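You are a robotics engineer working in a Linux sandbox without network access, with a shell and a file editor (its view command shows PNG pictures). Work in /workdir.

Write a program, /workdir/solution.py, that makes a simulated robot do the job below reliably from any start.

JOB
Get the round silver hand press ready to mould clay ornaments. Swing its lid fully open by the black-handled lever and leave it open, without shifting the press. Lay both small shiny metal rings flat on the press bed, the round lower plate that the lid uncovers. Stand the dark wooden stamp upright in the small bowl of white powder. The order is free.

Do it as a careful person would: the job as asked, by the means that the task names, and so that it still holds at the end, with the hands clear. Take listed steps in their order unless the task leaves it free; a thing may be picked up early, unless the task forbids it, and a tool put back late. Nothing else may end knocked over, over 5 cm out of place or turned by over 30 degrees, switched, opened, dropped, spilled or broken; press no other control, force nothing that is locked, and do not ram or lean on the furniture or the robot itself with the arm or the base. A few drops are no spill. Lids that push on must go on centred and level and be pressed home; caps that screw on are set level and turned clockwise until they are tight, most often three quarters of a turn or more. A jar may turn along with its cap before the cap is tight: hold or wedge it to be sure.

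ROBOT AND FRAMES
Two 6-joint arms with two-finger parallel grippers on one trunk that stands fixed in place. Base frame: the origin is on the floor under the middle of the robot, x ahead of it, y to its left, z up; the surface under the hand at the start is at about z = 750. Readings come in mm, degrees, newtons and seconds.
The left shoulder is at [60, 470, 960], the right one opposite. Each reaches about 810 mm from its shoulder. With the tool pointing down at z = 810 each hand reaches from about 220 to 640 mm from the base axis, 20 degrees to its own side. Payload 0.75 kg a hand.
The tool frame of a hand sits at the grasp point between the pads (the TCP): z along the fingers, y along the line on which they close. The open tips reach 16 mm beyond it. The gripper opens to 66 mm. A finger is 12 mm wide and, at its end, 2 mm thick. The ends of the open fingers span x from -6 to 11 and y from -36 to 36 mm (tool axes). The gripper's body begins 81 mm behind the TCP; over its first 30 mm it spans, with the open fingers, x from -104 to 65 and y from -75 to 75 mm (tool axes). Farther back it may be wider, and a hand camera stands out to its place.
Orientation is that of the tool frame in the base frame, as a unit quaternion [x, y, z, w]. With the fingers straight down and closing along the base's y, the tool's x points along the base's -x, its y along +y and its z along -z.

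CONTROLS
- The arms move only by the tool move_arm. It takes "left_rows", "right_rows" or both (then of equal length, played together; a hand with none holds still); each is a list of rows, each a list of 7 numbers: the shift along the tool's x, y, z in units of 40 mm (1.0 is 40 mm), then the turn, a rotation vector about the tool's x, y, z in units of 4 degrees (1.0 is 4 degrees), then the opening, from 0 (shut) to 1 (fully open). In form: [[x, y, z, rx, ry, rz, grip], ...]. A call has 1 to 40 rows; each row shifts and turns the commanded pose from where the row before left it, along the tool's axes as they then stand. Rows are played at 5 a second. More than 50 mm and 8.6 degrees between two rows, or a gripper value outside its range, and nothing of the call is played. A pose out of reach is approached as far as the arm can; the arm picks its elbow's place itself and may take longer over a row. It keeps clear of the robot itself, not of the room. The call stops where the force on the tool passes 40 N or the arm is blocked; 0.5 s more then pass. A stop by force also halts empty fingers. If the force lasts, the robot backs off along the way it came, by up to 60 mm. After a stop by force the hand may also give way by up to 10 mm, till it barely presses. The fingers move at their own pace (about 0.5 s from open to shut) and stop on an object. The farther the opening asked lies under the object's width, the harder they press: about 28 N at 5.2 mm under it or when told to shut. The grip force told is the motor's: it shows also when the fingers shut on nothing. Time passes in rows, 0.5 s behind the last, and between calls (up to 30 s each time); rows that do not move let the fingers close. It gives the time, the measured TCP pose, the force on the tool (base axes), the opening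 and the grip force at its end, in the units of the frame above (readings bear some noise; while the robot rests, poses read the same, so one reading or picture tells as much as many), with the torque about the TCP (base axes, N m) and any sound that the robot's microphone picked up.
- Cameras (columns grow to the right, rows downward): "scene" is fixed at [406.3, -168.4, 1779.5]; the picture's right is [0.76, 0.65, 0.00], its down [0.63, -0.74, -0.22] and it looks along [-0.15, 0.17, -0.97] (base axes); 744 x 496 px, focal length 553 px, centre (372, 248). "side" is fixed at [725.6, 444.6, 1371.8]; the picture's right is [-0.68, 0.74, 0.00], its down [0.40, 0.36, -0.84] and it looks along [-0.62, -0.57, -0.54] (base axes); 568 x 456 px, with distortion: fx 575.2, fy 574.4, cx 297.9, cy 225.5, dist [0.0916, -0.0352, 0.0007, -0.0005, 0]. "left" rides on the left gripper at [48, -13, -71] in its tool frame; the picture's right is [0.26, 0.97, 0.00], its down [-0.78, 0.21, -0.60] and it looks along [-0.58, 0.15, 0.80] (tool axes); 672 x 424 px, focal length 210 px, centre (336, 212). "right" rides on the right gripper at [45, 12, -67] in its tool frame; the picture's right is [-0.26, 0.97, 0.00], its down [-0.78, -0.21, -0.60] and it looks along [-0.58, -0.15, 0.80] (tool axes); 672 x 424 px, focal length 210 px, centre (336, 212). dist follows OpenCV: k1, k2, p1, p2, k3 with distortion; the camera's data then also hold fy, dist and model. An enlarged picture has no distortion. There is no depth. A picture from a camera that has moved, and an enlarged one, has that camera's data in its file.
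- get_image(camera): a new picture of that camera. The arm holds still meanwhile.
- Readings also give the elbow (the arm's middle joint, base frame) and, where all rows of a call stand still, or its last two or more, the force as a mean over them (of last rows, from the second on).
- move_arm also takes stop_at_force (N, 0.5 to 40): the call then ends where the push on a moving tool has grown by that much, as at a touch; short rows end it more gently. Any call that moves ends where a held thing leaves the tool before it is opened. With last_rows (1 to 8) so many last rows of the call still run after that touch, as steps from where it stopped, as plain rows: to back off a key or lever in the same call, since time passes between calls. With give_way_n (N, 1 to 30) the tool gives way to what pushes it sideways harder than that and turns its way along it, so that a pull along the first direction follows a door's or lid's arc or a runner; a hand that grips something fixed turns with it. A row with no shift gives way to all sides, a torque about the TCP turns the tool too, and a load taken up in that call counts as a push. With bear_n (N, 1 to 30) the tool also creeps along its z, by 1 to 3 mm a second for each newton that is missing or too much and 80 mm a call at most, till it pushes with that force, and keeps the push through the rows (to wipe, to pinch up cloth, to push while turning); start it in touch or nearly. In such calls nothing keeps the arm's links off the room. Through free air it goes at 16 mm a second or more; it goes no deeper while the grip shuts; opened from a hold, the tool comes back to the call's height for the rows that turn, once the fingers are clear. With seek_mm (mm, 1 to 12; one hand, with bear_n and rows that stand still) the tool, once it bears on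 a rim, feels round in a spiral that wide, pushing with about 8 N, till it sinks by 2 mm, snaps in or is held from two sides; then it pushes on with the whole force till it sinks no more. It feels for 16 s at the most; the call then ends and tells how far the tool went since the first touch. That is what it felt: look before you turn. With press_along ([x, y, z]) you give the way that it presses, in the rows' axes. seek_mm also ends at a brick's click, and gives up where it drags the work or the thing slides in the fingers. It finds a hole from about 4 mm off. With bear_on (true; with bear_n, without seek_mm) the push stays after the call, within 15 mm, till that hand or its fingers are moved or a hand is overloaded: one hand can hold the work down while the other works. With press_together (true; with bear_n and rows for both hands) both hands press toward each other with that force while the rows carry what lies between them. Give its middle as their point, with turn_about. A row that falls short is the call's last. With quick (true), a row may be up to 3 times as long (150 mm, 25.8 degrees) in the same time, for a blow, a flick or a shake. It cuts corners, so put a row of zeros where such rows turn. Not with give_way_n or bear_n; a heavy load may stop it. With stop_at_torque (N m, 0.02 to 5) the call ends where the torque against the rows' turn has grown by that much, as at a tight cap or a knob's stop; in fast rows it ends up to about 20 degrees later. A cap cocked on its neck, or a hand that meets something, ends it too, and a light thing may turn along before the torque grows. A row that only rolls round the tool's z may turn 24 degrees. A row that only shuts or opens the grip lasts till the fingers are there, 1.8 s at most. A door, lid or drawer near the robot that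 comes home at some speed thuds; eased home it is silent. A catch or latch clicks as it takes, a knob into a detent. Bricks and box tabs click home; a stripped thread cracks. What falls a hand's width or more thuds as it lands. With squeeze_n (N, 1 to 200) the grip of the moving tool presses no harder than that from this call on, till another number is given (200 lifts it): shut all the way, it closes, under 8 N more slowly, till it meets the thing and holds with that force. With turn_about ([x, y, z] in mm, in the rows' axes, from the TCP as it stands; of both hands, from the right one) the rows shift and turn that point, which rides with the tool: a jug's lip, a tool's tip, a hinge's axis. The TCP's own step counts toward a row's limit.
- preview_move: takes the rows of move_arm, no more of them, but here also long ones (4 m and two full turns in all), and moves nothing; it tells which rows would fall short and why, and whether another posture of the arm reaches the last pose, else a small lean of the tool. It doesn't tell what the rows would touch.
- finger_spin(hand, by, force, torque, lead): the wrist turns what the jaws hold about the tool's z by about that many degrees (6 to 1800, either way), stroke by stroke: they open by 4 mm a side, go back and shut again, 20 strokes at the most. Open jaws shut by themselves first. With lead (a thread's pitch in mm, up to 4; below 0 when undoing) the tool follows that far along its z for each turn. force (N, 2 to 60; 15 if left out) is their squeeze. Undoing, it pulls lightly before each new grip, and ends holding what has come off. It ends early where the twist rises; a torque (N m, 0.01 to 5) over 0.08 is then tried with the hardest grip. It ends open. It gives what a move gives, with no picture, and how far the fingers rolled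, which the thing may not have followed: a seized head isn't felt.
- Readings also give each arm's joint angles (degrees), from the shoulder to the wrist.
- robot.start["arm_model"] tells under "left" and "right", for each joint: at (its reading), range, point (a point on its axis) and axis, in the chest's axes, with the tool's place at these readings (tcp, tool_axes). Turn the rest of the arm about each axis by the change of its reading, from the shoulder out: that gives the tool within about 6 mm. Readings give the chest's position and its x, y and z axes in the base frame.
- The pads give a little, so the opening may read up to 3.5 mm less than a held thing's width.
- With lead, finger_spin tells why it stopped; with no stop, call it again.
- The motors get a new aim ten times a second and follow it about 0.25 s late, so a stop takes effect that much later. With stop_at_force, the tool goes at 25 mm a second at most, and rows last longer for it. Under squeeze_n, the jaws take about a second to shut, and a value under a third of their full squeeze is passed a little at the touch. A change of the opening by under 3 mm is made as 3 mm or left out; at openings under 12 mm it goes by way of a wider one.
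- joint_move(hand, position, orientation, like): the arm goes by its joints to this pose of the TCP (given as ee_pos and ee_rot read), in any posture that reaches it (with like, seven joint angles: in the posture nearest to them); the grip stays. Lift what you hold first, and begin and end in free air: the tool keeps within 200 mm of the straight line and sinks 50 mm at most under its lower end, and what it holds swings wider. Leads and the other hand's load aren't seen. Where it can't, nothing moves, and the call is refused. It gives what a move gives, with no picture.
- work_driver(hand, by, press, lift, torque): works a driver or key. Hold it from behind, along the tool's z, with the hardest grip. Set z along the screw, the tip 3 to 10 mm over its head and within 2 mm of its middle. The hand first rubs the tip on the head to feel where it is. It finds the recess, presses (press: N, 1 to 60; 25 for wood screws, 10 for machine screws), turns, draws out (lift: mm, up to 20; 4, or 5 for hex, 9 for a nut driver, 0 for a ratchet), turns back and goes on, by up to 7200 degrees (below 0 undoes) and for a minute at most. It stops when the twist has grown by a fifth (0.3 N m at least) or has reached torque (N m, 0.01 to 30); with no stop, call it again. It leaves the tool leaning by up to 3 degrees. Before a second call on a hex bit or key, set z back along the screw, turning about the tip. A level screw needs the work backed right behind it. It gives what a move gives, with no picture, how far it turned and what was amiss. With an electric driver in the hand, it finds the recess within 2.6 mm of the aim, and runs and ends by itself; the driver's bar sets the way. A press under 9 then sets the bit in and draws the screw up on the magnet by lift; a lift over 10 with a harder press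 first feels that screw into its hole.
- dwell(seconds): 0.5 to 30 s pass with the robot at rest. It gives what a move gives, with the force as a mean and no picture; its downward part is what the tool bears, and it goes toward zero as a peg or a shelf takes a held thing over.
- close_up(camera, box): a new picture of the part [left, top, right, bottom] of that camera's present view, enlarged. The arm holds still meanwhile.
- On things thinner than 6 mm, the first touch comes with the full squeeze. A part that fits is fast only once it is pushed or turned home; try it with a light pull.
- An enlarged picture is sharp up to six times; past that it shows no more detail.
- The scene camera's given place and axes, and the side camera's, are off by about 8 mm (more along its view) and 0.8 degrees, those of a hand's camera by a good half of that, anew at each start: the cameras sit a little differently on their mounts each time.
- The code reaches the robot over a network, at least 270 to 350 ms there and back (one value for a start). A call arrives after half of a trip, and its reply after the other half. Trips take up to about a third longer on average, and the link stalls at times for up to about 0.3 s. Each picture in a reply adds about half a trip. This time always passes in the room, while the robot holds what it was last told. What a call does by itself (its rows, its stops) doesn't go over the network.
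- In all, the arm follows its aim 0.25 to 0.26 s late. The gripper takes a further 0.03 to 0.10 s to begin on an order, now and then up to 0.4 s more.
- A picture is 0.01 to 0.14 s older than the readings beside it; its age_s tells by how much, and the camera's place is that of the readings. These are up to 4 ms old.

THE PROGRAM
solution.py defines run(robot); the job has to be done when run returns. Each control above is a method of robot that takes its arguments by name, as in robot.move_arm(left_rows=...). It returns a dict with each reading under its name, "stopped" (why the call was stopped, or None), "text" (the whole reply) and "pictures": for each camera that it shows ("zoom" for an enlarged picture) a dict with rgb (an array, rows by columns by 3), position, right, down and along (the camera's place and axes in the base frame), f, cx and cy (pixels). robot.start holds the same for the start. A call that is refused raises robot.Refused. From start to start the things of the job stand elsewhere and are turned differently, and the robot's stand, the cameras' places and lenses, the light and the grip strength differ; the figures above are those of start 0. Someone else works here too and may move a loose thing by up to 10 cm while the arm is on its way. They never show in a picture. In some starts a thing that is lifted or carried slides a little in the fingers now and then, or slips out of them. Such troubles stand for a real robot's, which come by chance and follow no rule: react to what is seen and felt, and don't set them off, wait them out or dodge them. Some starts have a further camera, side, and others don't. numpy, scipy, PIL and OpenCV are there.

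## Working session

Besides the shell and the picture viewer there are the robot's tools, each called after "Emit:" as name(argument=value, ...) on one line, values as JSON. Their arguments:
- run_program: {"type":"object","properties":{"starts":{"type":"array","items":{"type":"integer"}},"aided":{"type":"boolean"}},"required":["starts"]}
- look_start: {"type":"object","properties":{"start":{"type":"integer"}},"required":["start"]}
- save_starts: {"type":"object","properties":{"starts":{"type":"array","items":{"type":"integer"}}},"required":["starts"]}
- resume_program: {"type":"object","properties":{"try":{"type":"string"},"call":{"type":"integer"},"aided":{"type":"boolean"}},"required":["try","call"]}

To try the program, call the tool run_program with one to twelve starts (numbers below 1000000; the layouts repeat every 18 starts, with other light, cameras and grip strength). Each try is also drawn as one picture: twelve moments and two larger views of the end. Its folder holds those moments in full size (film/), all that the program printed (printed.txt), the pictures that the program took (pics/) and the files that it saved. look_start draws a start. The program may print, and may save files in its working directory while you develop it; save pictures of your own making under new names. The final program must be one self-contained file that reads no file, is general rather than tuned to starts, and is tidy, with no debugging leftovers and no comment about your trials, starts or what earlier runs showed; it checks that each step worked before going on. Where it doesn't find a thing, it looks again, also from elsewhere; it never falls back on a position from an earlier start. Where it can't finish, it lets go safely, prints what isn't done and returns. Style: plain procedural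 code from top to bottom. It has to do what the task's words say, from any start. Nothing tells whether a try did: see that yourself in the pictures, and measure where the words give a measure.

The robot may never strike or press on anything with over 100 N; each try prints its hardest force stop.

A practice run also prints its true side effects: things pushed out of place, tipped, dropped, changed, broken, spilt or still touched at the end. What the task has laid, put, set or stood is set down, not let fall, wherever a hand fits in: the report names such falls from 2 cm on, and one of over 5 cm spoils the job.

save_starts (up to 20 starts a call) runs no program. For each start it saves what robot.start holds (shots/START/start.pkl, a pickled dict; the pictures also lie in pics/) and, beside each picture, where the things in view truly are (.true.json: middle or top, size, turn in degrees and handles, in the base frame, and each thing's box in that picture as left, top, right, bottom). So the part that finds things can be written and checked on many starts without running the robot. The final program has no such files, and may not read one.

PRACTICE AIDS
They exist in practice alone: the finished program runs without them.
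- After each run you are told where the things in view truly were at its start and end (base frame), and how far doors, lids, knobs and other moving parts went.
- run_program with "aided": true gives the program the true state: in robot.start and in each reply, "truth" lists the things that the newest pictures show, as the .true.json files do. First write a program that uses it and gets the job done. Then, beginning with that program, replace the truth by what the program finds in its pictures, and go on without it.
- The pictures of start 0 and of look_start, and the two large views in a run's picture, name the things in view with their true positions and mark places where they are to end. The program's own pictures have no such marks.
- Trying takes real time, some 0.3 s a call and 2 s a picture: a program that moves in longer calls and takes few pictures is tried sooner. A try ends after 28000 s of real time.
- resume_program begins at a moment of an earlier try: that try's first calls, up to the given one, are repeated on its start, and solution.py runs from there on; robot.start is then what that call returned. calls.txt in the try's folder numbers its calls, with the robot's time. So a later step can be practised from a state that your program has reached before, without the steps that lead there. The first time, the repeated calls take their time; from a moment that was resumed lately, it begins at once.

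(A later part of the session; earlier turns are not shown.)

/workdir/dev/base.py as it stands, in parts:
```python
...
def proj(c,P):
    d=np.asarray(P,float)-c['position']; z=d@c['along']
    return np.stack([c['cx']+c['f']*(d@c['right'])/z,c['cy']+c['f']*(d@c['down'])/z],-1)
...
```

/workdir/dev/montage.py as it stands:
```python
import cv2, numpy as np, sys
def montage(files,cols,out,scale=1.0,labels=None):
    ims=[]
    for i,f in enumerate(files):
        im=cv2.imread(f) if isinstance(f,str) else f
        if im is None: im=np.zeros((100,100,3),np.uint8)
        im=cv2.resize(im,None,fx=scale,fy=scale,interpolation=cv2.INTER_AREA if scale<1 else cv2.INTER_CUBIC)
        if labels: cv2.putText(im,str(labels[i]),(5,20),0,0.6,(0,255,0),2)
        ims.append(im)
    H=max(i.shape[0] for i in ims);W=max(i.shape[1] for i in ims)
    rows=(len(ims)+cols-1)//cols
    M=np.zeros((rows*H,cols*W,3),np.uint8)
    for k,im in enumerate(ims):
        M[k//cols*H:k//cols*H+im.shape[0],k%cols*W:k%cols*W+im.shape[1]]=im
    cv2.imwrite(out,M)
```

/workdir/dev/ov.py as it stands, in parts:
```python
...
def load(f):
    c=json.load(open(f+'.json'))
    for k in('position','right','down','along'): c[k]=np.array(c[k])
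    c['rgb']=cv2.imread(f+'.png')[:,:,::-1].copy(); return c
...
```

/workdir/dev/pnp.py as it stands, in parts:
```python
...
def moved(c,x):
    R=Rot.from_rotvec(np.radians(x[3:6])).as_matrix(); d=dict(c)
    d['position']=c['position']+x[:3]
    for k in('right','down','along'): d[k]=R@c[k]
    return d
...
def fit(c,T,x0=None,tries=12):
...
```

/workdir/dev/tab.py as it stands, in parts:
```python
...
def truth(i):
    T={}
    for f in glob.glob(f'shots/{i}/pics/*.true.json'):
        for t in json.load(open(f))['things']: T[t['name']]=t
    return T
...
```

Emit:
run_program(starts=[0,1,12], aided=true)

```text
start 0: the program ran to its end; ended at 102 s after 70 calls; force stops 0; side effects: none; picture: runs/005_start0/film.png
truly, at the start (base frame, mm): press lid middle [410.0, 28.0, 786.0], turned to -0.0 degrees (shut 0.0, open 105.0); small ring form middle [256.0, 101.0, 762.0], turned -167.0 degrees; press bed top [410.0, 40.0, 771.0], turned 0.0 degrees; middle ring form middle [254.0, -59.0, 762.0], turned -120.0 degrees; flower clay stamp middle [233.0, -192.0, 773.0], turned 11.0 degrees; chalk bowl top [317.0, -297.0, 754.0], turned 106.0 degrees; hand press middle [410.0, 12.0, 771.0], turned 0.0 degrees; chalk powder bowl middle [317.0, -297.0, 768.0], turned 106.0 degrees
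truly, at the end (base frame, mm): press lid middle [410.0, 28.0, 786.0], turned to -0.0 degrees (shut 0.0, open 105.0); small ring form middle [256.0, 101.0, 762.0], turned -167.0 degrees; press bed top [410.0, 40.0, 771.0], turned 0.0 degrees; middle ring form middle [254.0, -59.0, 762.0], turned -120.0 degrees; flower clay stamp middle [233.0, -192.0, 773.0], turned 11.0 degrees; chalk bowl top [317.0, -297.0, 754.0], turned 106.0 degrees; chalk powder bowl middle [317.0, -297.0, 768.0], turned 106.0 degrees; yellow flower bunch middle [759.0, 571.0, 1105.0], turned -90.0 degrees; wheel head middle [630.0, -475.0, 815.0], turned to 0.0 degrees (shut 0.0, open 360.0)
truly, parts that move: press lid turns from 0 (shut) to 105 (open) degrees: -0 at the start, -0 to -0 on the way, -0 at the end; wheel head turns from 0 (shut) to 360 (open) degrees: 0 at the start, 0 to 0 on the way, 0 at the end; right table drawer slides from 0 (shut) to 320 (open) mm: 0 at the start, 0 to 0 on the way, 0 at the end
.0 None t 30.4 []
right cmd [ 350. -100.  980.] err [-1.1 -3.1 -0.1] [ 0.3 -0.1  0.1] F [-6.7, -11.6, -3.4] op 66.0 0.1 None t 33.6 []
right cmd [ 350. -100.  950.] err [0.3 2.8 5.7] [ 1.2 -0.6 -0.1] F [0.9, -1.1, 4.7] op 66.0 0.0 None t 36.3 []
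right cmd [350. -60. 920.] err [-1.  -1.5  3.2] [ 0.5 -0.3 -0. ] F [-3.7, -14.2, 0.6] op 66.0 0.0 None t 40.6 []
right cmd [380. -30. 960.] err [ -1.5   2.  -11. ] [-1.4  0.5  0. ] F [5.9, 16.5, -4.4] op 66.0 0.0 None t 43.2 []
right cmd [ 350. -100.  950.] err [ -3.7   0.1 -13.5] [-1.6  0.6  0.6] F [0.8, -0.2, -9.3] op 66.0 0.1 None t 46.9 []
right cmd [350. -80. 930.] err [-0.4 -3.7  7.3] [-11.2  -0.1  11.5] F [-1.7, -7.0, 4.6] op 66.0 0.0 None t 50.6 []
right cmd [ 350. -100.  950.] err [ 3.5  3.  -3.1] [-10.4   0.8   9.8] F [6.7, 15.4, -3.4] op 66.0 0.1 None t 54.7 []
right cmd [ 330. -400. 1100.] err [48.3 32.6 54.9] [-8.8 -0.3  9.8] F [-11.9, -4.4, -11.0] op 66.0 0.0 None t 58.5 []
left cmd [380. 200. 950.] err [-3.8  3.5  4.8] [-0.4  0.3  0.5] F [-12.1, 10.2, -1.4] op 66.0 0.1 None t 61.1 []
left cmd [330. 100. 930.] err [2.  2.  6.1] [-0.9 -0.2  0.3] F [2.1, -2.6, 5.3] op 66.0 0.1 None t 63.4 []
left cmd [300. -50. 950.] err [1.8 1.5 2.9] [-0.2 -0.2  0.3] F [-7.8, 18.5, -3.5] op 66.0 0.1 None t 66.2 []
left cmd [420. -20. 950.] err [-1.4 -0.5  2.5] [0.1 0.2 0. ] F [-13.7, 16.3, -1.3] op 66.0 0.1 None t 68.7 []
left cmd [400.  50. 900.] err [ 0.2 -4.2  5.5] [-0.8 -0.5 -0.1] F [-2.8, 1.7, 1.9] op 66.0 0.1 None t 70.8 []
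left cmd [300. 300. 900.] err [ 0.2 -2.  -2.2] [-0.7  0.2  0. ] F [11.4, -9.1, -3.2] op 66.0 0.1 None t 74.2 []
left cmd [350. 100. 980.] err [-1.1  2.9  2.3] [-0.6  0.2  0.1] F [-9.2, 12.5, -4.2] op 66.0 0.1 None t 77.3 []
left cmd [350. 100. 950.] err [ 0.9 -0.9  8.3] [-1.4 -0.6  0. ] F [1.2, -1.1, 4.9] op 66.0 0.0 None t 80.1 []
left cmd [350.  60. 920.] err [0.2 3.1 4.1] [-0.5 -0.1  0.3] F [-5.3, 12.9, 1.1] op 66.0 0.0 None t 84.3 []
left cmd [380.  30. 960.] err [ -0.1  -1.6 -10.6] [1.  0.4 0.4] F [6.2, -16.6, -5.3] op 66.0 0.1 None t 86.8 []
left cmd [350. 100. 950.] err [ -1.3   1.9 -12.1] [ 1.3  0.3 -0.1] F [-0.3, 0.8, -8.9] op 66.0 0.0 None t 90.5 []
left cmd [350.  80. 930.] err [0.3 4.9 7.6] [ 9.3 -0.  -9.3] F [-5.5, 13.5, 0.2] op 66.0 0.0 None t 94.2 []
left cmd [350. 100. 950.] err [ 3.3 -3.8 -2.4] [10.2  0.9 -9.7] F [5.0, -12.9, -4.5] op 66.0 0.0 None t 98.4 []
left cmd [ 330.  400. 1100.] err [ 48.6 -30.7  56.7] [ 8.7 -0.2 -9.4] F [-13.0, 5.2, -11.6] op 66.0 0.1 None t 102.1 []

start 1: the program ran to its end; ended at 102 s after 70 calls; force stops 0; side effects: none; picture: runs/005_start1/film.png
truly, at the start (base frame, mm): press lid middle [410.0, 78.0, 786.0], turned to -0.0 degrees (shut 0.0, open 105.0); small ring form middle [230.0, 14.0, 762.0], turned -178.0 degrees; press bed top [410.0, 90.0, 771.0], turned 0.0 degrees; middle ring form middle [244.0, 100.0, 762.0], turned -130.0 degrees; flower clay stamp middle [410.0, -162.0, 773.0], turned 71.0 degrees; chalk bowl top [419.0, -257.0, 754.0], turned 84.0 degrees; hand press middle [410.0, 62.0, 771.0], turned 0.0 degrees; chalk powder bowl middle [419.0, -257.0, 768.0], turned 84.0 degrees
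truly, at the end (base frame, mm): press lid middle [410.0, 78.0, 786.0], turned to -0.0 degrees (shut 0.0, open 105.0); small ring form middle [230.0, 14.0, 762.0], turned -178.0 degrees; press bed top [410.0, 90.0, 771.0], turned 0.0 degrees; middle ring form middle [244.0, 100.0, 762.0], turned -130.0 degrees; flower clay stamp middle [410.0, -162.0, 773.0], turned 71.0 degrees; chalk bowl top [419.0, -257.0, 754.0], turned 84.0 degrees; string lights lead middle [378.0, 735.0, 1170.0]; string lights plug middle [300.0, 735.0, 1110.0], turned 0.0 degrees; socket switch middle [300.0, 733.0, 1022.0], turned to 8.0 degrees (shut -8.0, open 8.0); chalk powder bowl middle [419.0, -257.0, 768.0], turned 84.0 degrees; wheel head middle [630.0, -425.0, 815.0], turned to 0.0 degrees (shut 0.0, open 360.0)
truly, parts that move: press lid turns from 0 (shut) to 105 (open) degrees: -0 at the start, -0 to -0 on the way, -0 at the end; socket switch turns from -8 (shut) to 8 (open) degrees: 8 at the start, 8 to 8 on the way, 8 at the end; wheel head turns from 0 (shut) to 360 (open) degrees: 0 at the start, 0 to 0 on the way, 0 at the end; right table drawer slides from 0 (shut) to 320 (open) mm: 0 at the start, 0 to 0 on the way, 0 at the end; left table drawer slides from 0 (shut) to 320 (open) mm: 0 at the start, 0 to 0 on the way, 0 at the end
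29.9 []
right cmd [ 350. -100.  980.] err [-1.1 -0.7  2.6] [0.4 0.1 0.2] F [-7.8, -12.0, -3.4] op 65.9 0.0 None t 33.1 []
right cmd [ 350. -100.  950.] err [1.  1.  7.9] [ 1.3 -0.   0.1] F [1.8, 0.9, 4.4] op 65.9 0.1 None t 35.8 []
right cmd [350. -60. 920.] err [-0.3 -0.1  3.2] [ 0.4  0.  -0.3] F [-3.8, -14.3, 0.6] op 65.9 0.0 None t 39.9 []
right cmd [380. -30. 960.] err [ -1.2   2.2 -12.8] [-1.4  0.7 -0.2] F [5.8, 15.5, -3.7] op 65.9 0.0 None t 42.5 []
right cmd [ 350. -100.  950.] err [ -3.1  -1.3 -13.3] [-1.9  0.8  0.3] F [-0.3, 0.1, -8.3] op 65.9 0.1 None t 46.2 []
right cmd [350. -80. 930.] err [-0.4 -5.7  5.5] [-10.    0.2  10. ] F [-4.8, -13.2, 0.7] op 65.9 0.1 None t 49.9 []
right cmd [ 350. -100.  950.] err [ 2.1  3.6 -3.1] [-10.7   1.    9.9] F [6.1, 13.9, -4.0] op 65.9 0.0 None t 54.0 []
right cmd [ 330. -400. 1100.] err [48.8 32.1 55.6] [-8.9 -0.1  9.8] F [-12.6, -4.6, -11.6] op 65.9 0.1 None t 57.8 []
left cmd [380. 200. 950.] err [-1.1  0.2  2.6] [-0.5  0.6  0.4] F [-12.2, 11.0, -2.8] op 65.9 0.0 None t 60.4 []
left cmd [330. 100. 930.] err [ 1.1 -1.8  1.6] [-0.4  0.3  0.5] F [5.7, -6.3, 5.4] op 65.9 0.0 None t 62.7 []
left cmd [300. -50. 950.] err [1.2 2.3 1.8] [ 0.1 -0.1  0.3] F [-7.8, 19.6, -3.9] op 65.9 0.1 None t 65.5 []
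left cmd [420. -20. 950.] err [-3.9  1.8  2.2] [ 0.2  0.4 -0.2] F [-13.2, 16.9, -0.7] op 65.9 0.1 None t 68.0 []
left cmd [400.  50. 900.] err [ 2.7 -3.2  8.5] [-1.  -0.4 -0.1] F [1.6, -2.4, 4.6] op 65.9 0.0 None t 70.1 []
left cmd [300. 300. 900.] err [-1.5 -5.1 -2.9] [-0.4  0.7  0.1] F [10.7, -9.9, -3.9] op 65.9 0.1 None t 73.4 []
left cmd [350. 100. 980.] err [-0.7  3.5 -0.7] [-0.1  0.1  0.2] F [-8.8, 14.5, -2.3] op 65.9 0.0 None t 76.6 []
left cmd [350. 100. 950.] err [ 2.2 -1.1  7.2] [-1.4 -0.   0. ] F [3.1, -0.6, 5.0] op 65.9 0.2 None t 79.4 []
left cmd [350.  60. 920.] err [-0.6  1.2  4.5] [-0.4 -0.2  0.4] F [-5.2, 16.4, -0.9] op 65.9 0.0 None t 83.5 []
left cmd [380.  30. 960.] err [ -0.1  -3.1 -11.2] [1.2 0.7 0.4] F [6.2, -16.6, -4.5] op 65.9 0.1 None t 86.0 []
left cmd [350. 100. 950.] err [ -2.4   1.2 -12.8] [1.2 0.8 0. ] F [-0.6, 1.1, -7.7] op 65.9 0.0 None t 89.8 []
left cmd [350.  80. 930.] err [-0.5  4.3  6.2] [ 11.5   0.1 -11.6] F [-3.8, 14.3, 1.1] op 65.9 0.0 None t 93.5 []
left cmd [350. 100. 950.] err [ 2.2 -4.1 -2.8] [10.3  0.7 -9.6] F [5.2, -14.1, -3.6] op 65.9 0.0 None t 97.9 []
left cmd [ 330.  400. 1100.] err [ 50.1 -34.   55.3] [ 8.6  0.1 -9.4] F [-14.3, 4.7, -12.7] op 65.9 0.0 None t 101.6 []

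start 12: the program ran to its end; ended at 101 s after 70 calls; force stops 0; side effects: none; picture: runs/005_start12/film.png
truly, at the start (base frame, mm): press lid middle [460.0, 28.0, 786.0], turned to -0.0 degrees (shut 0.0, open 105.0); small ring form middle [314.0, 82.0, 762.0], turned -92.0 degrees; press bed top [460.0, 40.0, 771.0], turned 0.0 degrees; middle ring form middle [295.0, -36.0, 762.0], turned -63.0 degrees; flower clay stamp middle [333.0, -186.0, 773.0], turned 105.0 degrees; chalk bowl top [366.0, -291.0, 754.0], turned -102.0 degrees; hand press middle [460.0, 12.0, 771.0], turned 0.0 degrees; chalk powder bowl middle [366.0, -291.0, 768.0], turned -102.0 degrees
truly, at the end (base frame, mm): press lid middle [460.0, 28.0, 786.0], turned to -0.0 degrees (shut 0.0, open 105.0); small ring form middle [314.0, 82.0, 762.0], turned -92.0 degrees; press bed top [460.0, 40.0, 771.0], turned 0.0 degrees; middle ring form middle [295.0, -36.0, 762.0], turned -63.0 degrees; flower clay stamp middle [333.0, -186.0, 773.0], turned 105.0 degrees; chalk bowl top [366.0, -291.0, 754.0], turned -102.0 degrees; chalk powder bowl middle [366.0, -291.0, 768.0], turned -102.0 degrees
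truly, parts that move: press lid turns from 0 (shut) to 105 (open) degrees: -0 at the start, -0 to -0 on the way, -0 at the end; right table drawer slides from 0 (shut) to 320 (open) mm: 0 at the start, 0 to 0 on the way, 0 at the end; wheel head turns from 0 (shut) to 360 (open) degrees: 0 at the start, 0 to 0 on the way, 0 at the end; left table drawer slides from 0 (shut) to 320 (open) mm: 0 at the start, 0 to 0 on the way, 0 at the end; socket switch turns from -8 (shut) to 8 (open) degrees: 8 at the start, 8 to 8 on the way, 8 at the end
ne t 29.6 []
right cmd [ 350. -100.  980.] err [-0.7 -1.8  2. ] [ 0.1  0.  -0.1] F [-7.1, -10.7, -2.3] op 66.0 0.0 None t 32.9 []
right cmd [ 350. -100.  950.] err [0.8 1.9 8.1] [ 1.1 -0.4  0.1] F [1.3, 1.1, 5.5] op 66.0 0.0 None t 35.6 []
right cmd [350. -60. 920.] err [ 0.4 -0.8  4.1] [ 0.4  0.  -0.3] F [-2.4, -11.0, 1.5] op 66.0 0.1 None t 39.7 []
right cmd [380. -30. 960.] err [ -0.1   0.9 -11.7] [-1.4  0.4  0.1] F [6.4, 16.5, -6.0] op 66.0 0.1 None t 42.2 []
right cmd [ 350. -100.  950.] err [ -2.9  -1.1 -13.4] [-1.7  0.4  0.5] F [1.5, 3.1, -9.9] op 66.0 0.0 None t 45.9 []
right cmd [350. -80. 930.] err [-0.3 -4.1  7.5] [-9.4  0.3  9.6] F [-6.0, -15.6, -0.1] op 66.0 0.0 None t 49.6 []
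right cmd [ 350. -100.  950.] err [ 3.4  4.2 -3.6] [-10.1   0.9   9.5] F [6.2, 16.3, -4.3] op 66.0 0.1 None t 53.7 []
right cmd [ 330. -400. 1100.] err [49.7 29.3 54.2] [-8.6 -0.1  9.2] F [-14.3, -5.2, -13.3] op 66.0 0.1 None t 57.4 []
left cmd [380. 200. 950.] err [-4.3  4.4  2.3] [-0.4  0.3  0.6] F [-13.1, 11.4, -1.6] op 66.0 0.0 None t 60.0 []
left cmd [330. 100. 930.] err [ 0.9 -1.5  9. ] [-0.8 -0.3  0.2] F [1.7, 0.0, 6.2] op 66.0 0.1 None t 62.3 []
left cmd [300. -50. 950.] err [0.5 3.4 5.3] [-0.1  0.1  0.6] F [-8.9, 19.5, -3.8] op 66.0 0.1 None t 65.0 []
left cmd [420. -20. 950.] err [-3.6  0.5  2.7] [-0.1  0.3 -0. ] F [-14.3, 17.4, -2.3] op 66.0 0.1 None t 67.7 []
left cmd [400.  50. 900.] err [-1.3 -4.7  7.9] [-0.9 -0.7 -0.2] F [3.0, -4.5, 4.4] op 66.0 0.1 None t 69.8 []
left cmd [300. 300. 900.] err [-0.3 -3.1 -3.7] [-0.4  0.6  0.1] F [12.0, -10.1, -2.9] op 66.0 0.1 None t 73.1 []
left cmd [350. 100. 980.] err [0.5 2.6 3.3] [-0.2  0.1  0. ] F [-8.3, 14.1, -4.2] op 66.0 0.0 None t 76.2 []
left cmd [350. 100. 950.] err [ 2.1 -1.3  8.9] [-1.3 -0.3  0.2] F [2.6, -1.9, 5.6] op 66.0 0.1 None t 78.9 []
left cmd [350.  60. 920.] err [0.6 2.1 3.4] [-0.4  0.1  0.6] F [-5.0, 17.4, 0.7] op 66.0 0.0 None t 83.0 []
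left cmd [380.  30. 960.] err [  0.7  -1.6 -10.2] [ 1.   0.8 -0.1] F [6.2, -15.4, -4.9] op 66.0 0.1 None t 85.6 []
left cmd [350. 100. 950.] err [ -1.9   1.3 -11.9] [ 1.8  0.4 -0.4] F [-0.6, 1.9, -10.1] op 66.0 0.0 None t 89.3 []
left cmd [350.  80. 930.] err [0.1 5.1 7.2] [ 9.5  0.  -9.4] F [-5.0, 15.1, -0.1] op 66.0 0.0 None t 93.0 []
left cmd [350. 100. 950.] err [ 3.3 -3.5 -1.5] [ 9.8  0.6 -9.3] F [5.6, -16.6, -4.3] op 66.0 0.1 None t 97.1 []
left cmd [ 330.  400. 1100.] err [ 49.1 -29.6  54.5] [ 8.7  0.  -9.3] F [-14.5, 6.0, -13.4] op 66.0 0.0 None t 101.0 []
```

```bash
cd /workdir; python3 -c "
import sys; sys.path.insert(0,'dev')
from montage import *
import pickle
L=pickle.load(open('runs/005_start1/log.pkl','rb'))
ims=[l[3]['rgb'][:,:,::-1].copy() for l in L]
montage(ims[1:7]+ims[8:14],3,'dev/m1.png',.9)
montage([ims[i] for i in (14,15,17,18,21,22,23,25,27,31,35,36)],3,'dev/m2.png',1)
"
```

```text
(no output)
```

View /workdir/dev/m1.png

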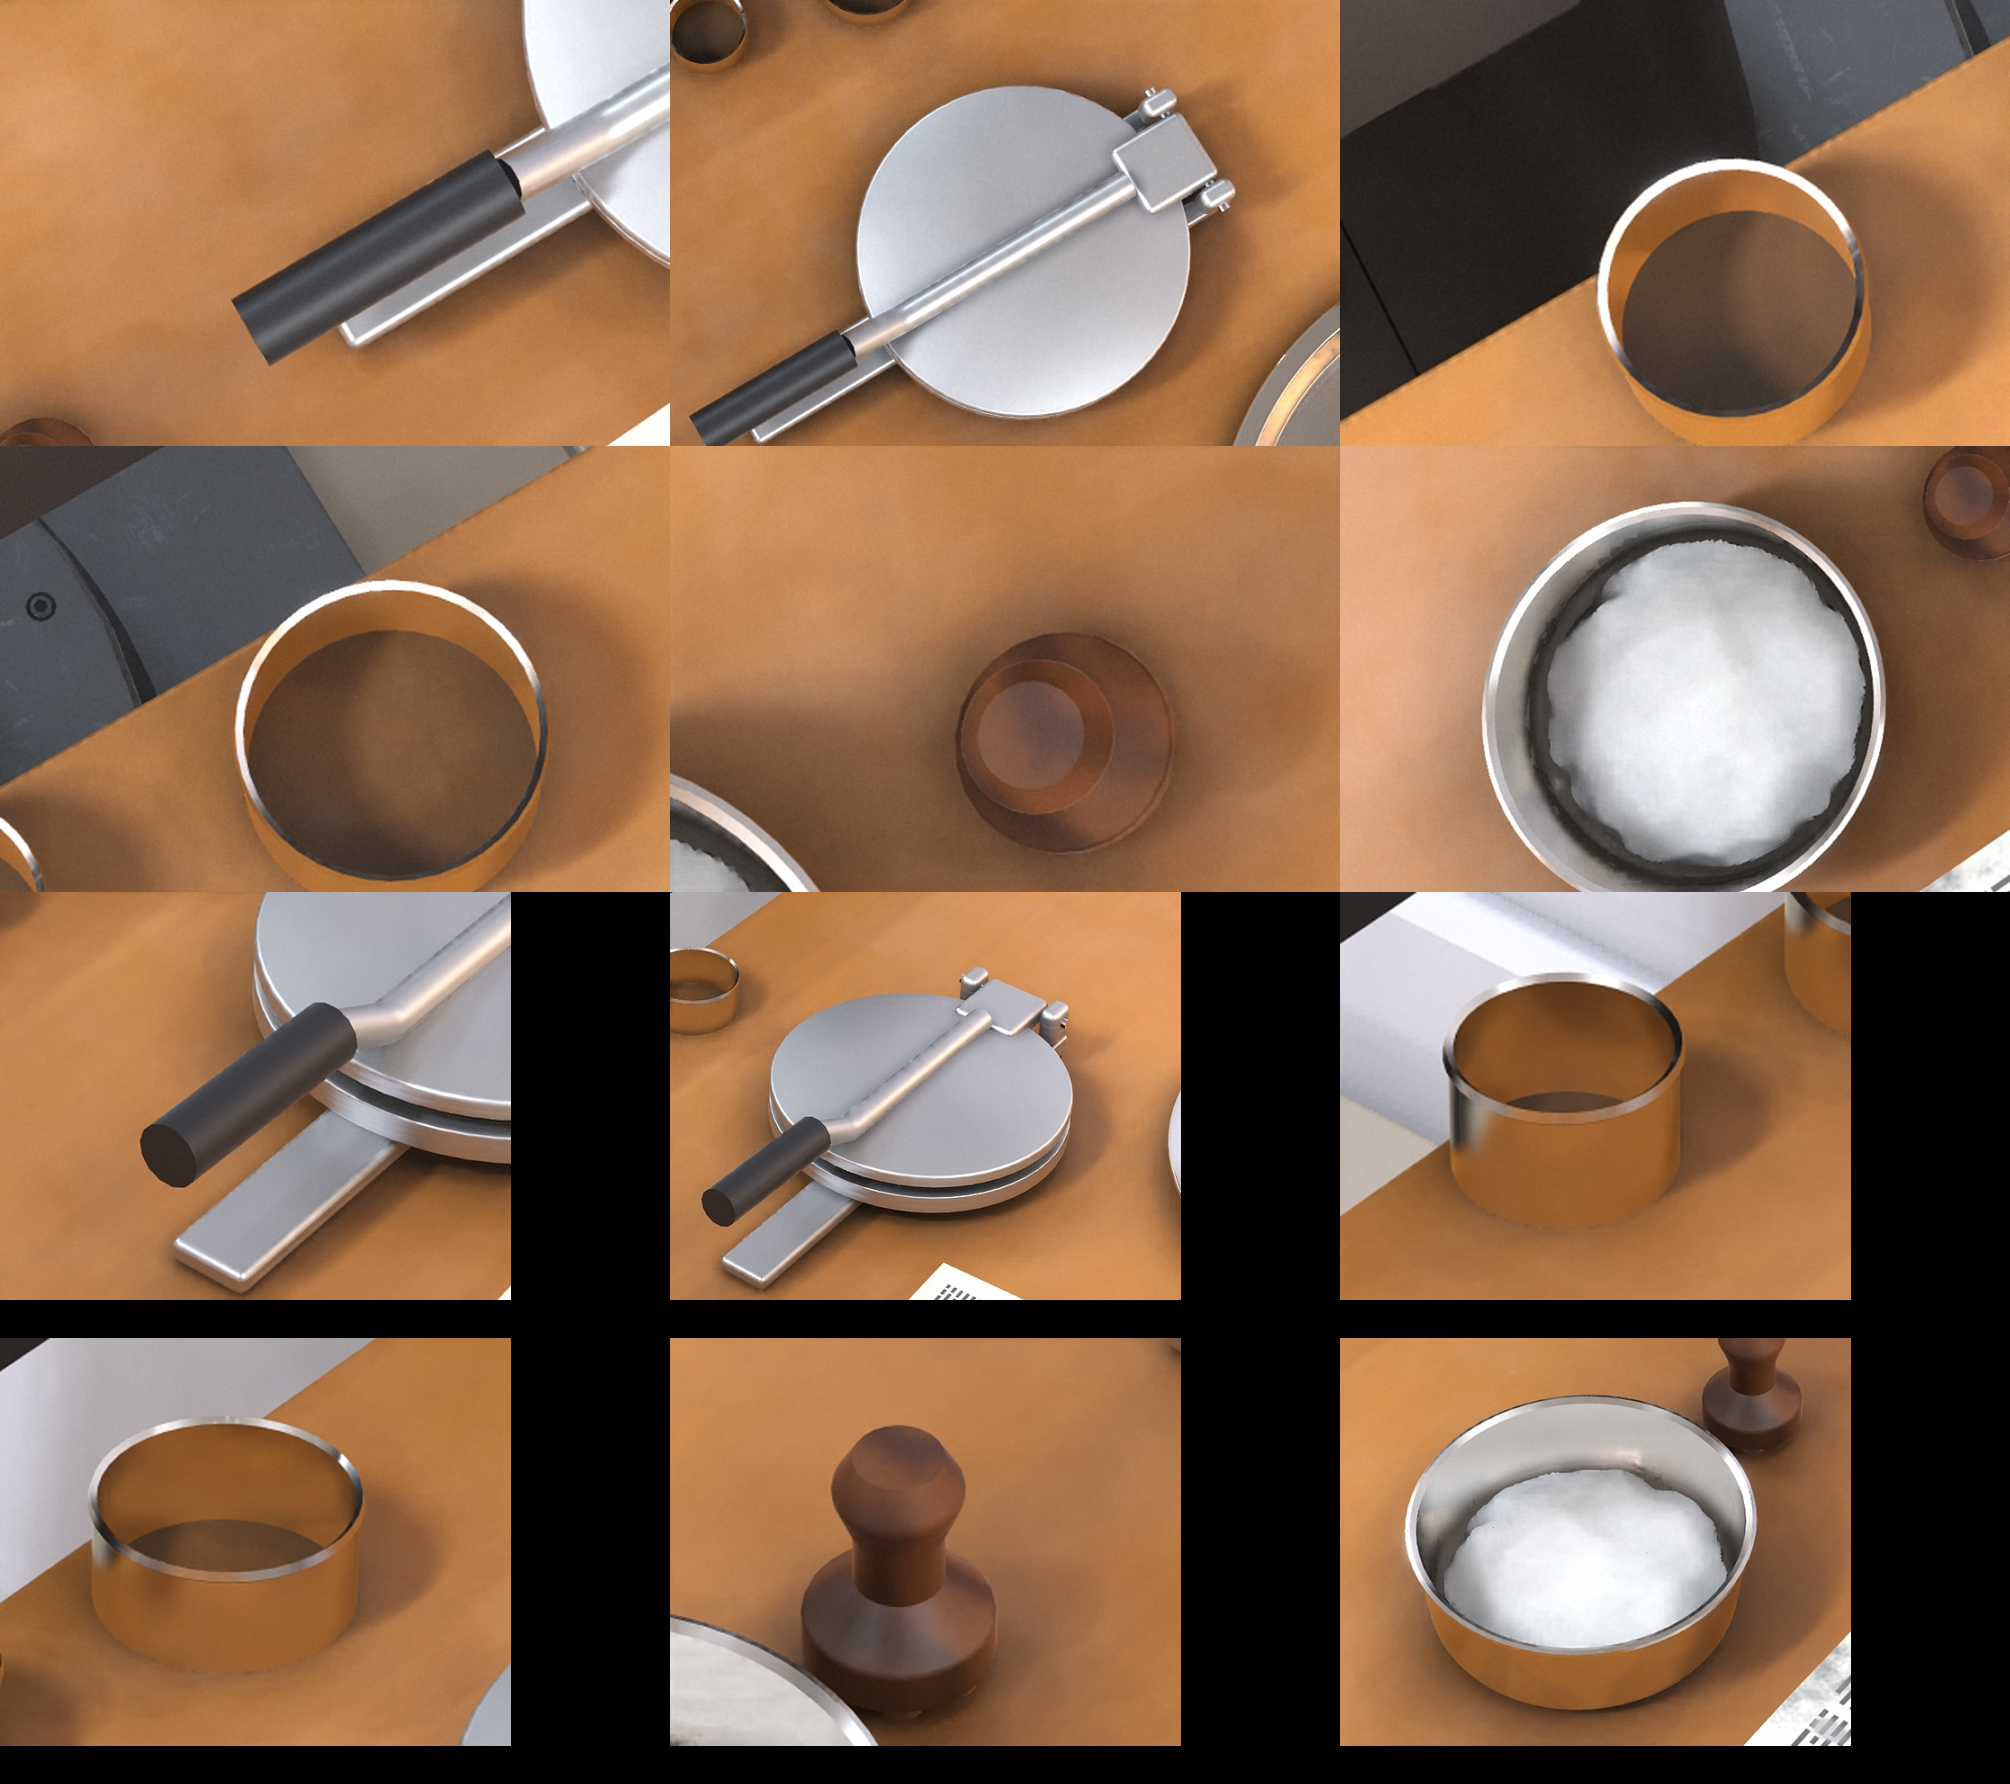

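```bash
cd /workdir; cat > dev/shape.py <<'E'
import sys; sys.path.insert(0,'dev')
from pnp import *
from fingerfit import toolcam
from scipy.sparse import lil_matrix
names='rs rm zr rl zl hy0 hz0 hy1 hz1 hr'.split()
s0=np.array([20.3,27.3,24.5,80,37,-108,55,-182,65,10.])
def parts(T,s,c):
    b=np.array(T['press bed']['top'],float); o=b-[410,40,771]; b[2]=750; out=[]
    def cc(ctr,r,n,kind):
        a=np.linspace(0,2*np.pi,n,endpoint=False); e=np.stack([np.cos(a),np.sin(a),0*a],1)
        out.append((np.array(ctr)+r*e,e,kind))
    cc([*T['small ring form']['centre'][:2],750+s[2]],s[0],30,'ridge')
    cc([*T['middle ring form']['centre'][:2],750+s[2]],s[1],30,'ridge')
    cc(b+[0,0,s[4]],s[3],60,'lid')
    N=np.array([[482,-42,751],[499,-362,751],[768,-348,751],[751,-28,751.]])+o
    for i in range(4):
        P=np.linspace(N[i],N[(i+1)%4],22)[1:-1]; d=N[(i+1)%4]-N[i]; d/=np.linalg.norm(d)
        out.append((P,np.tile([d[1],-d[0],0],(20,1)),'paper'))
    A=b+[0,s[5],s[6]];B=b+[0,s[7],s[8]]; ax=(B-A)/np.linalg.norm(B-A)
    v=c['position']-A; v-=ax*(v@ax); dist=np.linalg.norm(v); v/=dist; w=np.cross(ax,v); k=s[9]/dist
    for sg in(-1,1):
        e=v*k+sg*w*np.sqrt(1-k*k); out.append((np.linspace(A,B,14)[1:-1]+s[9]*e,np.tile(e,(12,1)),'dark'))
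    for E,sg in((A,-1),(B,1)):
        front=(c['position']-E)@ax*sg>0
        a=np.array([-1.2,-.9,.9,1.2] if sg<0 else np.linspace(-1.2,1.2,8)); e=(-1 if front else 1)*np.cos(a)[:,None]*v+np.sin(a)[:,None]*w
        out.append((E+s[9]*e,sg*ax+0*e,'dark'))
    P=np.vstack([p for p,e,k in out]); E=np.vstack([e for p,e,k in out]); K=np.concatenate([[k]*len(p) for p,e,k in out])
    D=np.vstack([np.gradient(p,axis=0) for p,e,k in out])
    return P,E,D,K
def prep(c):
    im=ndi.gaussian_filter(c['rgb'].astype(np.float32),(.6,.6,0)); c['warm']=(im[...,0]-im[...,2])/(im.sum(2)/3+25); c['lum']=im.max(2); c['blue']=im[...,2]
    dk=ndi.binary_opening(c['lum']<75,iterations=2); lab,n=ndi.label(dk); keep=np.unique(lab[-1]); c['fing']=ndi.binary_dilation(np.isin(lab,keep[keep>0]),iterations=4)
def snap(c,T,s,reach):
    P,E,D,K=parts(T,s,c); u=proj(c,P); t=proj(c,P+1e-3*D)-u; t/=np.linalg.norm(t,axis=1)[:,None]; n=np.stack([t[:,1],-t[:,0]],1)
    n*=np.sign(((proj(c,P+1e-3*E)-u)*n).sum(1))[:,None]
    o=np.arange(-reach,reach+.01,.25); q=u[:,None]+o[None,:,None]*n[:,None]-.5
    f=lambda im,d=0:ndi.map_coordinates(im,[q[...,1]+d*n[:,1:],q[...,0]+d*n[:,:1]],order=1,mode='nearest')
    g=np.zeros(q.shape[:2])
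    for k,v in(('ridge',np.minimum(f(c['warm'],2.5),f(c['warm'],-2.5))-f(c['warm'])),('lid',(f(c['blue'],-.7)-f(c['blue'],.7))/150),('paper',(f(c['blue'],-.7)-f(c['blue'],.7))/150),('dark',(f(c['lum'],.7)-f(c['lum'],-.7))/150)): g[K==k]=v[K==k]
    k=g.argmax(1); ok=(g.max(1)>.12)&(u>3).all(1)&(u<np.array(c['lum'].shape[::-1])-3).all(1)&((P-c['position'])@c['along']>30)
    ui=np.clip(u.astype(int),0,np.array(c['lum'].shape[::-1])-1); ok&=~c['fing'][ui[:,1],ui[:,0]]
    return u+o[k][:,None]*n,n,ok
def polish(c,T,x,s,reaches=(8,5,3,2)):
    for reach in reaches:
        q,n,ok=snap(moved(c,x),T,s,reach)
        def res(x):
            d=moved(c,x); return np.r_[((proj(d,parts(T,s,d)[0])-q)*n).sum(1)[ok],x/[300,300,300,100,100,100]]
        r=least_squares(res,x,loss='cauchy',f_scale=reach/5); x=r.x
    return x,ok.sum(),np.median(abs(r.fun)),np.sqrt(np.diag(np.linalg.inv(r.jac.T@r.jac+1e-9*np.eye(6))))*.5
if __name__=='__main__':
    V=[]
    for st in(0,1,12):
        T=truth(st); prev={}
        for cam,r,cmd,c,_ in pickle.load(open(f'runs/005_start{st}/log.pkl','rb')):
            if cam not in('left','right'): continue
            prep(c); sc,x=fit(c,T,prev.get(cam),6); x,n,med,sd=polish(c,T,x,s0)
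            good=n>70 and med<.5 and np.abs(x[:3]).max()<40 and np.abs(x[3:]).max()<12
            print(st,cam,r[cam+'_joint angles'],x,n,round(med,2),sd,good,flush=True)
            if good: prev[cam]=x; V.append((st,cam,r,c,x))
    pickle.dump(V,open('dev/V.pkl','wb'))
E
time python3 dev/shape.py
```

```text
0 right [39.7, 13.4, 0.0, 93.5, 0.5, 73.0, -0.4] [-13.9  -2.1  13.1   3.5   0.7  -5.7] 148 0.25 [0.4 0.6 0.3 0.1 0.1 0. ] True
0 right [53.6, 13.2, 0.0, 98.9, 0.1, 52.4, -0.3] [-16.5  -6.7  11.2   4.    2.   -6. ] 156 0.31 [0.4 0.4 0.4 0.1 0.1 0. ] True
0 right [65.2, 28.0, 0.0, 74.7, -0.2, 52.2, 0.1] [-10.9  -7.1   9.7   3.5   3.7  -5.6] 91 0.18 [0.3 0.7 0.7 0.2 0.1 0.1] True
0 right [53.8, 32.4, 0.0, 68.0, 0.2, 50.0, -0.3] [-14.2  -5.6   8.9   4.1   3.1  -5.4] 62 0.07 [0.8 1.3 0.9 0.3 0.2 0.1] False
0 right [51.6, 33.7, 0.0, 70.6, 0.1, 64.9, 0.2] [-14.6  -2.3  11.1   3.7   1.7  -5.9] 119 0.23 [0.2 0.7 0.7 0.2 0.1 0.1] True
0 right [35.3, -2.1, 0.0, 125.3, 0.4, 57.2, -0.6] [-14.2  -0.5  13.6   3.2   0.2  -6.4] 88 0.09 [0.7 0.8 0.6 0.1 0.1 0.1] True
0 right [55.3, 10.5, 0.0, 94.3, -9.8, 57.1, 29.2] [-16.8   6.5  10.7   3.9   2.5  -5.8] 140 0.21 [0.5 0.6 0.5 0.1 0.1 0.1] True
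0 right [68.3, 14.6, 0.0, 103.2, -53.3, 55.1, 98.1] [-23.3   1.4   4.    5.4   3.3  -4. ] 131 0.28 [0.5 0.5 0.8 0.1 0.1 0.1] True
0 right [70.2, 23.2, 0.0, 96.6, -53.8, 55.8, 10.4] [-17.5 -15.6   0.3   5.4   2.9  -4.1] 112 0.25 [0.3 0.4 0.4 0.1 0.1 0. ] True
0 right [64.5, 18.4, 0.0, 105.7, -82.4, 29.4, 49.4] [-16.2 -13.4  -5.    4.8   4.7  -4.1] 53 0.17 [0.5 1.2 1.2 0.3 0.1 0.1] False
0 right [68.5, 16.4, 0.0, 104.0, -53.1, 55.1, 97.4] [-22.4   0.9   4.5   5.2   3.3  -4.1] 125 0.24 [0.5 0.6 0.7 0.1 0.1 0.1] True
0 right [69.0, 18.5, 0.0, 100.9, -53.3, 55.1, 172.7] [-7.2  7.6 11.8  5.1  3.6 -4.2] 143 0.29 [0.4 0.5 0.5 0.1 0.1 0. ] True
0 right [67.6, 16.2, 0.0, 102.0, -51.7, 55.7, 81.8] [-22.8  -1.3   3.8   5.3   3.2  -4. ] 136 0.3 [0.4 0.6 0.7 0.1 0.1 0.1] True
0 left [39.9, 13.0, 0.0, 93.3, 0.6, 73.6, 0.0] [ 6.4 -1.2 -7.3 -3.2 -0.3 -3.3] 120 0.22 [0.6 0.5 0.6 0.1 0.1 0.1] True
0 left [53.4, 12.7, 0.0, 99.0, 0.5, 52.4, -0.5] [ 8.3 -6.3 -3.6 -2.4 -0.5 -3. ] 159 0.24 [0.4 0.5 0.5 0.1 0.1 0.1] True
0 left [65.0, 28.1, 0.0, 74.1, -0.1, 52.6, 0.2] [ 5.5 -7.3  3.5 -2.  -0.2 -3. ] 119 0.24 [0.6 0.7 1.  0.1 0.1 0.1] True
0 left [53.8, 32.9, 0.0, 67.3, 0.1, 49.9, 0.1] [ 8.2 -4.5  2.9 -1.8 -0.9 -2.8] 120 0.24 [0.5 0.6 0.7 0.1 0.1 0.1] True
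0 left [51.2, 33.5, 0.0, 71.1, 0.1, 64.4, 0.1] [ 7.4 -4.1 -4.4 -2.7 -0.3 -3.2] 122 0.18 [0.4 0.3 0.3 0.1 0.1 0.1] True
0 left [35.2, -2.9, 0.0, 126.3, 0.8, 56.5, -0.7] [ 5.9 -4.5 -5.7 -3.  -0.5 -2.4] 73 0.23 [2.7 2.5 3.7 0.2 0.2 0.1] True
0 left [55.2, 10.4, 0.0, 94.0, -9.4, 57.5, 29.1] [ 8.3 -2.  -3.8 -2.  -0.1 -3.5] 125 0.21 [0.5 0.7 0.6 0.1 0.1 0.1] True
0 left [68.1, 14.1, 0.0, 103.5, -53.2, 55.1, 97.9] [ 2.3  5.4 -0.5  0.7  2.1 -3.3] 84 0.24 [1.2 0.7 1.1 0.1 0.1 0.1] True
0 left [69.9, 23.0, 0.0, 96.5, -53.4, 56.0, 10.2] [ 6.  -6.3 -3.1  1.   2.5 -3.1] 157 0.23 [0.3 0.5 0.3 0.1 0.1 0.1] True
0 left [64.4, 18.5, 0.0, 105.8, -83.0, 29.5, 50.5] [ 1.4 -4.7  0.6  1.7  0.9 -2.4] 114 0.21 [0.4 0.8 1.5 0.1 0.1 0.1] True
0 left [68.2, 16.2, 0.0, 104.1, -53.2, 55.1, 97.8] [-2.5  5.4  3.   1.   2.2 -3.1] 91 0.39 [1.3 0.9 1.1 0.1 0.2 0.1] True
0 left [68.9, 18.4, 0.0, 101.0, -53.4, 55.2, 175.5] [-1.1  4.9 -6.3  0.9  2.5 -3.1] 63 0.19 [0.7 2.2 0.6 0.6 0.2 0.1] False
0 left [67.7, 16.2, 0.0, 101.8, -51.7, 55.7, 82.0] [ 1.4  2.4  3.1  0.8  2.4 -3.1] 114 0.28 [0.6 0.6 0.5 0.1 0.1 0.1] True
1 right [40.4, 12.8, 0.0, 94.3, 0.3, 72.9, 0.2] [-3.8 -0.3  7.2  6.2  3.  -6.1] 95 0.19 [0.6 1.  0.6 0.1 0.1 0.1] True
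1 right [53.7, 13.0, 0.0, 98.7, 0.3, 53.0, -0.2] [-5.8 -3.4  7.7  6.   4.4 -6.6] 160 0.25 [0.4 0.7 0.4 0.1 0.1 0. ] True
1 right [65.4, 27.5, 0.0, 75.1, -0.2, 52.5, 0.4] [-1.7 -2.5  7.6  5.3  6.  -6. ] 116 0.24 [0.4 0.8 0.6 0.1 0.1 0.1] True
1 right [53.9, 32.8, 0.0, 68.1, 0.1, 49.6, -0.2] [-1.3 -2.8  9.7  5.9  5.4 -5.7] 74 0.21 [0.5 0.8 0.7 0.2 0.1 0.1] True
1 right [51.2, 33.7, 0.0, 71.0, 0.1, 64.8, -0.1] [-3.1  1.6  9.3  5.5  4.5 -6.5] 120 0.22 [0.3 0.4 0.4 0.1 0.1 0. ] True
1 right [35.4, -2.4, 0.0, 125.9, 0.5, 57.0, -0.4] [-4.2  1.8  5.6  6.   2.  -7.7] 99 0.2 [0.8 1.  0.7 0.1 0.1 0.1] True
1 right [55.4, 10.8, 0.0, 93.3, -9.5, 57.8, 29.0] [-4.7  6.  10.5  5.5  5.1 -6.2] 135 0.23 [0.5 0.8 0.5 0.1 0.1 0.1] True
1 right [67.9, 14.0, 0.0, 103.3, -52.4, 54.9, 97.0] [ -7.1 -10.5   6.7   5.8   6.   -5.6] 124 0.26 [0.5 0.6 1.  0.1 0.1 0.1] True
1 right [70.1, 23.5, 0.0, 95.8, -53.1, 56.2, 9.9] [-239.1 -196.9 -179.6    9.5  -14.4    5.2] 99 0.49 [ 2.3 15.2  1.4  0.2  0.1  1.4] False
1 right [64.5, 18.6, 0.0, 105.6, -82.0, 29.5, 49.4] [-4.2 -9.2 -2.   5.2  6.2 -6.8] 82 0.15 [0.7 0.4 0.7 0.1 0.1 0.1] True
1 right [68.4, 16.3, 0.0, 104.0, -52.8, 55.4, 97.1] [-7.7 -9.9  5.8  5.7  5.8 -6. ] 123 0.3 [0.5 0.7 0.8 0.1 0.1 0.1] True
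1 right [68.9, 18.5, 0.0, 101.3, -53.4, 55.0, 174.8] [  5.7 -13.5  -6.3   5.1   5.   -6.4] 81 0.22 [0.3 0.5 1.  0.1 0.1 0.1] True
1 right [67.8, 16.3, 0.0, 101.7, -51.5, 56.0, 81.6] [-7.9 -9.6  3.9  5.8  5.7 -5.8] 123 0.28 [0.4 0.7 0.7 0.1 0.1 0.1] True
1 left [39.9, 13.9, 0.0, 92.4, 0.7, 73.7, -0.1] [-3.  -8.  -1.6 -2.1  0.7  5.5] 96 0.17 [0.6 0.8 0.6 0.2 0.1 0.1] True
1 left [53.8, 13.9, 0.0, 98.2, 0.5, 52.8, 0.1] [-3.1 -6.8  0.1 -2.6  2.   5.3] 159 0.22 [0.4 0.5 0.5 0.1 0.1 0.1] True
1 left [65.1, 28.1, 0.0, 74.2, -0.3, 52.8, 0.2] [-8.1 -6.6  7.8 -2.2  3.7  4.9] 117 0.25 [0.5 0.5 0.9 0.1 0.1 0.1] True
1 left [53.9, 32.3, 0.0, 68.4, 0.2, 49.7, -0.1] [-5.  -6.8  5.8 -3.1  3.3  4.9] 119 0.26 [0.4 0.7 0.6 0.1 0.1 0.1] True
1 left [50.9, 33.5, 0.0, 70.6, 0.4, 64.9, -0.3] [-4.2 -5.4  0.5 -2.6  1.8  5.3] 98 0.03 [0.4 0.4 0.3 0.1 0.1 0.1] True
1 left [35.8, -2.4, 0.0, 125.8, 0.8, 57.0, 0.1] [-2.9 -7.6  0.  -1.9  0.3  5.8] 88 0.24 [0.8 0.7 0.7 0.1 0.1 0.1] True
1 left [55.2, 10.6, 0.0, 94.2, -9.8, 57.3, 29.5] [-1.8 -7.5 -0.2 -3.2  1.9  4.9] 143 0.23 [0.5 0.9 0.6 0.2 0.1 0.1] True
1 left [67.7, 14.1, 0.0, 103.2, -52.4, 54.8, 97.0] [ 2.5 -4.6  1.1 -4.9  2.   3.9] 84 0.06 [0.6 0.7 0.6 0.1 0.1 0.1] True
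1 left [70.1, 23.2, 0.0, 96.1, -53.3, 56.2, 10.0] [-4.  -0.5 -6.2 -4.6  1.9  3.9] 140 0.21 [0.3 0.6 0.6 0.1 0.1 0.1] True
1 left [64.4, 18.7, 0.0, 105.3, -81.6, 29.5, 49.1] [-6.2 -5.6 -2.5 -4.6  3.7  3.9] 99 0.25 [0.4 0.8 1.1 0.1 0.1 0.1] True
1 left [68.3, 16.3, 0.0, 104.0, -52.8, 55.1, 97.5] [ 3.  -4.1  0.9 -4.8  1.9  4. ] 88 0.17 [0.7 0.8 0.6 0.1 0.1 0.1] True
1 left [68.9, 18.6, 0.0, 100.9, -53.0, 55.1, 172.2] [ 6.1  1.9  3.2 -4.6  2.   4.1] 74 0.06 [0.4 1.  0.7 0.3 0.1 0.1] True
1 left [67.9, 16.3, 0.0, 101.8, -51.8, 56.0, 82.2] [-3.7 -8.1  2.6 -4.4  1.7  4.4] 124 0.25 [0.5 0.6 0.5 0.1 0.1 0.1] True
12 right [40.0, 13.5, 0.0, 93.1, 0.4, 73.3, 0.0] [ 8.8 -6.4  0.7 -0.1  1.  -2.3] 140 0.23 [0.5 0.7 0.4 0.1 0.1 0.1] True
12 right [53.7, 13.8, 0.0, 98.0, 0.3, 53.3, -0.1] [ 8.1 -4.4  2.5  0.2  1.4 -2.4] 120 0.28 [0.5 0.6 0.6 0.1 0.1 0.1] True
12 right [65.1, 28.2, 0.0, 73.5, -0.1, 53.5, -0.2] [ 7.1 -8.2  0.5  1.7  1.3 -2.3] 102 0.29 [0.5 1.  0.7 0.2 0.1 0.1] True
12 right [53.9, 32.4, 0.0, 68.1, 0.2, 49.8, -0.4] [ 9.3 -0.1  1.5  0.3  1.8 -2.5] 72 0.03 [0.5 0.9 0.6 0.2 0.1 0.1] True
12 right [51.3, 32.8, 0.0, 71.7, 0.2, 64.5, -0.2] [ 7.2 -5.2  1.4  0.3  1.  -2.4] 110 0.3 [0.4 0.7 0.4 0.2 0.1 0.1] True
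12 right [35.4, -2.6, 0.0, 126.0, 0.6, 57.3, -0.4] [ 7.  -8.9  3.6 -0.2  1.2 -2.1] 108 0.22 [1.2 1.8 1.8 0.1 0.1 0.1] True
12 right [55.4, 10.8, 0.0, 93.4, -9.8, 58.0, 29.4] [ 8.1 -5.3  1.5  0.4  1.  -2.6] 169 0.25 [0.6 0.8 0.6 0.1 0.1 0.1] True
12 right [68.1, 14.2, 0.0, 103.1, -52.9, 55.2, 97.3] [ 7.4 -9.   6.5  1.8  0.1 -2.5] 129 0.27 [0.5 0.6 0.8 0.1 0.1 0.1] True
12 right [70.0, 23.4, 0.0, 95.8, -53.0, 56.2, 9.6] [ 9.5 -2.6  6.   2.2  0.2 -2.3] 121 0.3 [0.3 0.4 0.5 0.1 0.1 0. ] True
12 right [64.2, 18.4, 0.0, 106.0, -82.9, 29.1, 49.8] [-47.7  67.9 -99.8  -1.7  -3.6 -19.5] 44 0.52 [0.8 1.  1.  0.2 0.2 0.3] False
12 right [68.4, 16.3, 0.0, 104.2, -53.2, 55.0, 97.4] [ 7.6 -8.8  5.6  1.8 -0.1 -2.5] 131 0.26 [0.5 0.6 0.8 0.1 0.1 0.1] True
12 right [68.9, 18.5, 0.0, 100.7, -52.9, 55.3, 175.0] [ 5.7 -5.5  0.5  1.4  0.3 -2.8] 150 0.24 [0.3 0.4 0.5 0.1 0.1 0. ] True
12 right [67.7, 16.5, 0.0, 101.6, -51.7, 55.9, 82.2] [ 7.8 -8.   6.3  1.8  0.  -2.5] 133 0.23 [0.5 0.5 0.7 0.1 0.1 0.1] True
12 left [39.8, 13.0, 0.0, 93.9, 0.6, 73.2, 0.1] [ 4.8 -7.2 -9.9 -1.7 -2.3 -1.8] 108 0.16 [0.7 0.5 0.8 0.1 0.1 0.1] True
12 left [53.9, 13.0, 0.0, 98.1, 0.1, 53.1, 0.1] [ 2.9 -8.7 -3.8 -1.6 -2.2 -1.8] 170 0.45 [0.5 0.5 0.9 0.1 0.1 0.1] True
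12 left [65.0, 27.5, 0.0, 74.5, 0.0, 52.9, 0.3] [  1.5 -11.4  -1.7  -1.8  -1.9  -1.7] 122 0.23 [0.5 0.5 0.8 0.1 0.1 0. ] True
12 left [53.9, 32.5, 0.0, 68.1, 0.3, 49.5, 0.0] [  1.4 -11.    1.1  -1.1  -2.6  -1.2] 126 0.33 [0.7 0.8 0.7 0.1 0.2 0.1] True
12 left [51.4, 33.2, 0.0, 71.2, 0.0, 64.5, 0.2] [ 4.6 -7.5 -7.1 -1.8 -2.2 -1.9] 150 0.23 [0.3 0.4 0.4 0.1 0.1 0.1] True
12 left [35.4, -2.4, 0.0, 126.1, 0.8, 56.7, -0.3] [ 59.7 -46.7 -53.5  -3.8  -3.1  -1.9] 67 0.2 [3.2 1.9 2.6 0.1 0.2 0.2] False
12 left [55.1, 10.7, 0.0, 93.3, -9.5, 58.1, 28.8] [ 6.  -6.5 -6.8 -1.5 -2.  -2.5] 128 0.16 [0.6 0.7 0.8 0.1 0.1 0.1] True
12 left [67.9, 14.1, 0.0, 103.1, -52.8, 55.1, 97.3] [-3.9 -5.5  0.6  0.3  0.5 -3. ] 131 0.32 [0.6 0.9 0.6 0.1 0.1 0.1] True
12 left [69.9, 23.3, 0.0, 96.0, -53.0, 56.2, 9.9] [ -0.2 -11.1  -2.8  -0.1   0.7  -3.7] 169 0.28 [0.3 0.3 0.5 0.1 0.1 0.1] True
12 left [64.0, 18.2, 0.0, 105.7, -82.2, 28.7, 49.4] [-4.4 -9.3 -0.3  0.9  0.5 -3.7] 120 0.25 [0.5 0.6 1.  0.1 0.1 0.1] True
12 left [68.3, 16.2, 0.0, 104.0, -53.0, 55.3, 97.2] [-2.8 -5.2  1.   0.3  0.7 -3. ] 115 0.34 [0.8 0.8 0.8 0.1 0.2 0.1] True
12 left [68.8, 18.4, 0.0, 100.9, -53.2, 55.3, 175.2] [-5.9 -7.8 -2.   1.5  1.9 -3.3] 84 0.23 [0.9 1.8 1.  0.5 0.2 0.1] True
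12 left [67.7, 16.1, 0.0, 101.8, -51.8, 55.8, 82.4] [-1.3 -6.7  2.   0.3  0.7 -3.1] 110 0.28 [0.6 0.8 0.6 0.1 0.1 0.1] True
real	1m29.575s
user	1m27.031s
sys	0m1.525s
```

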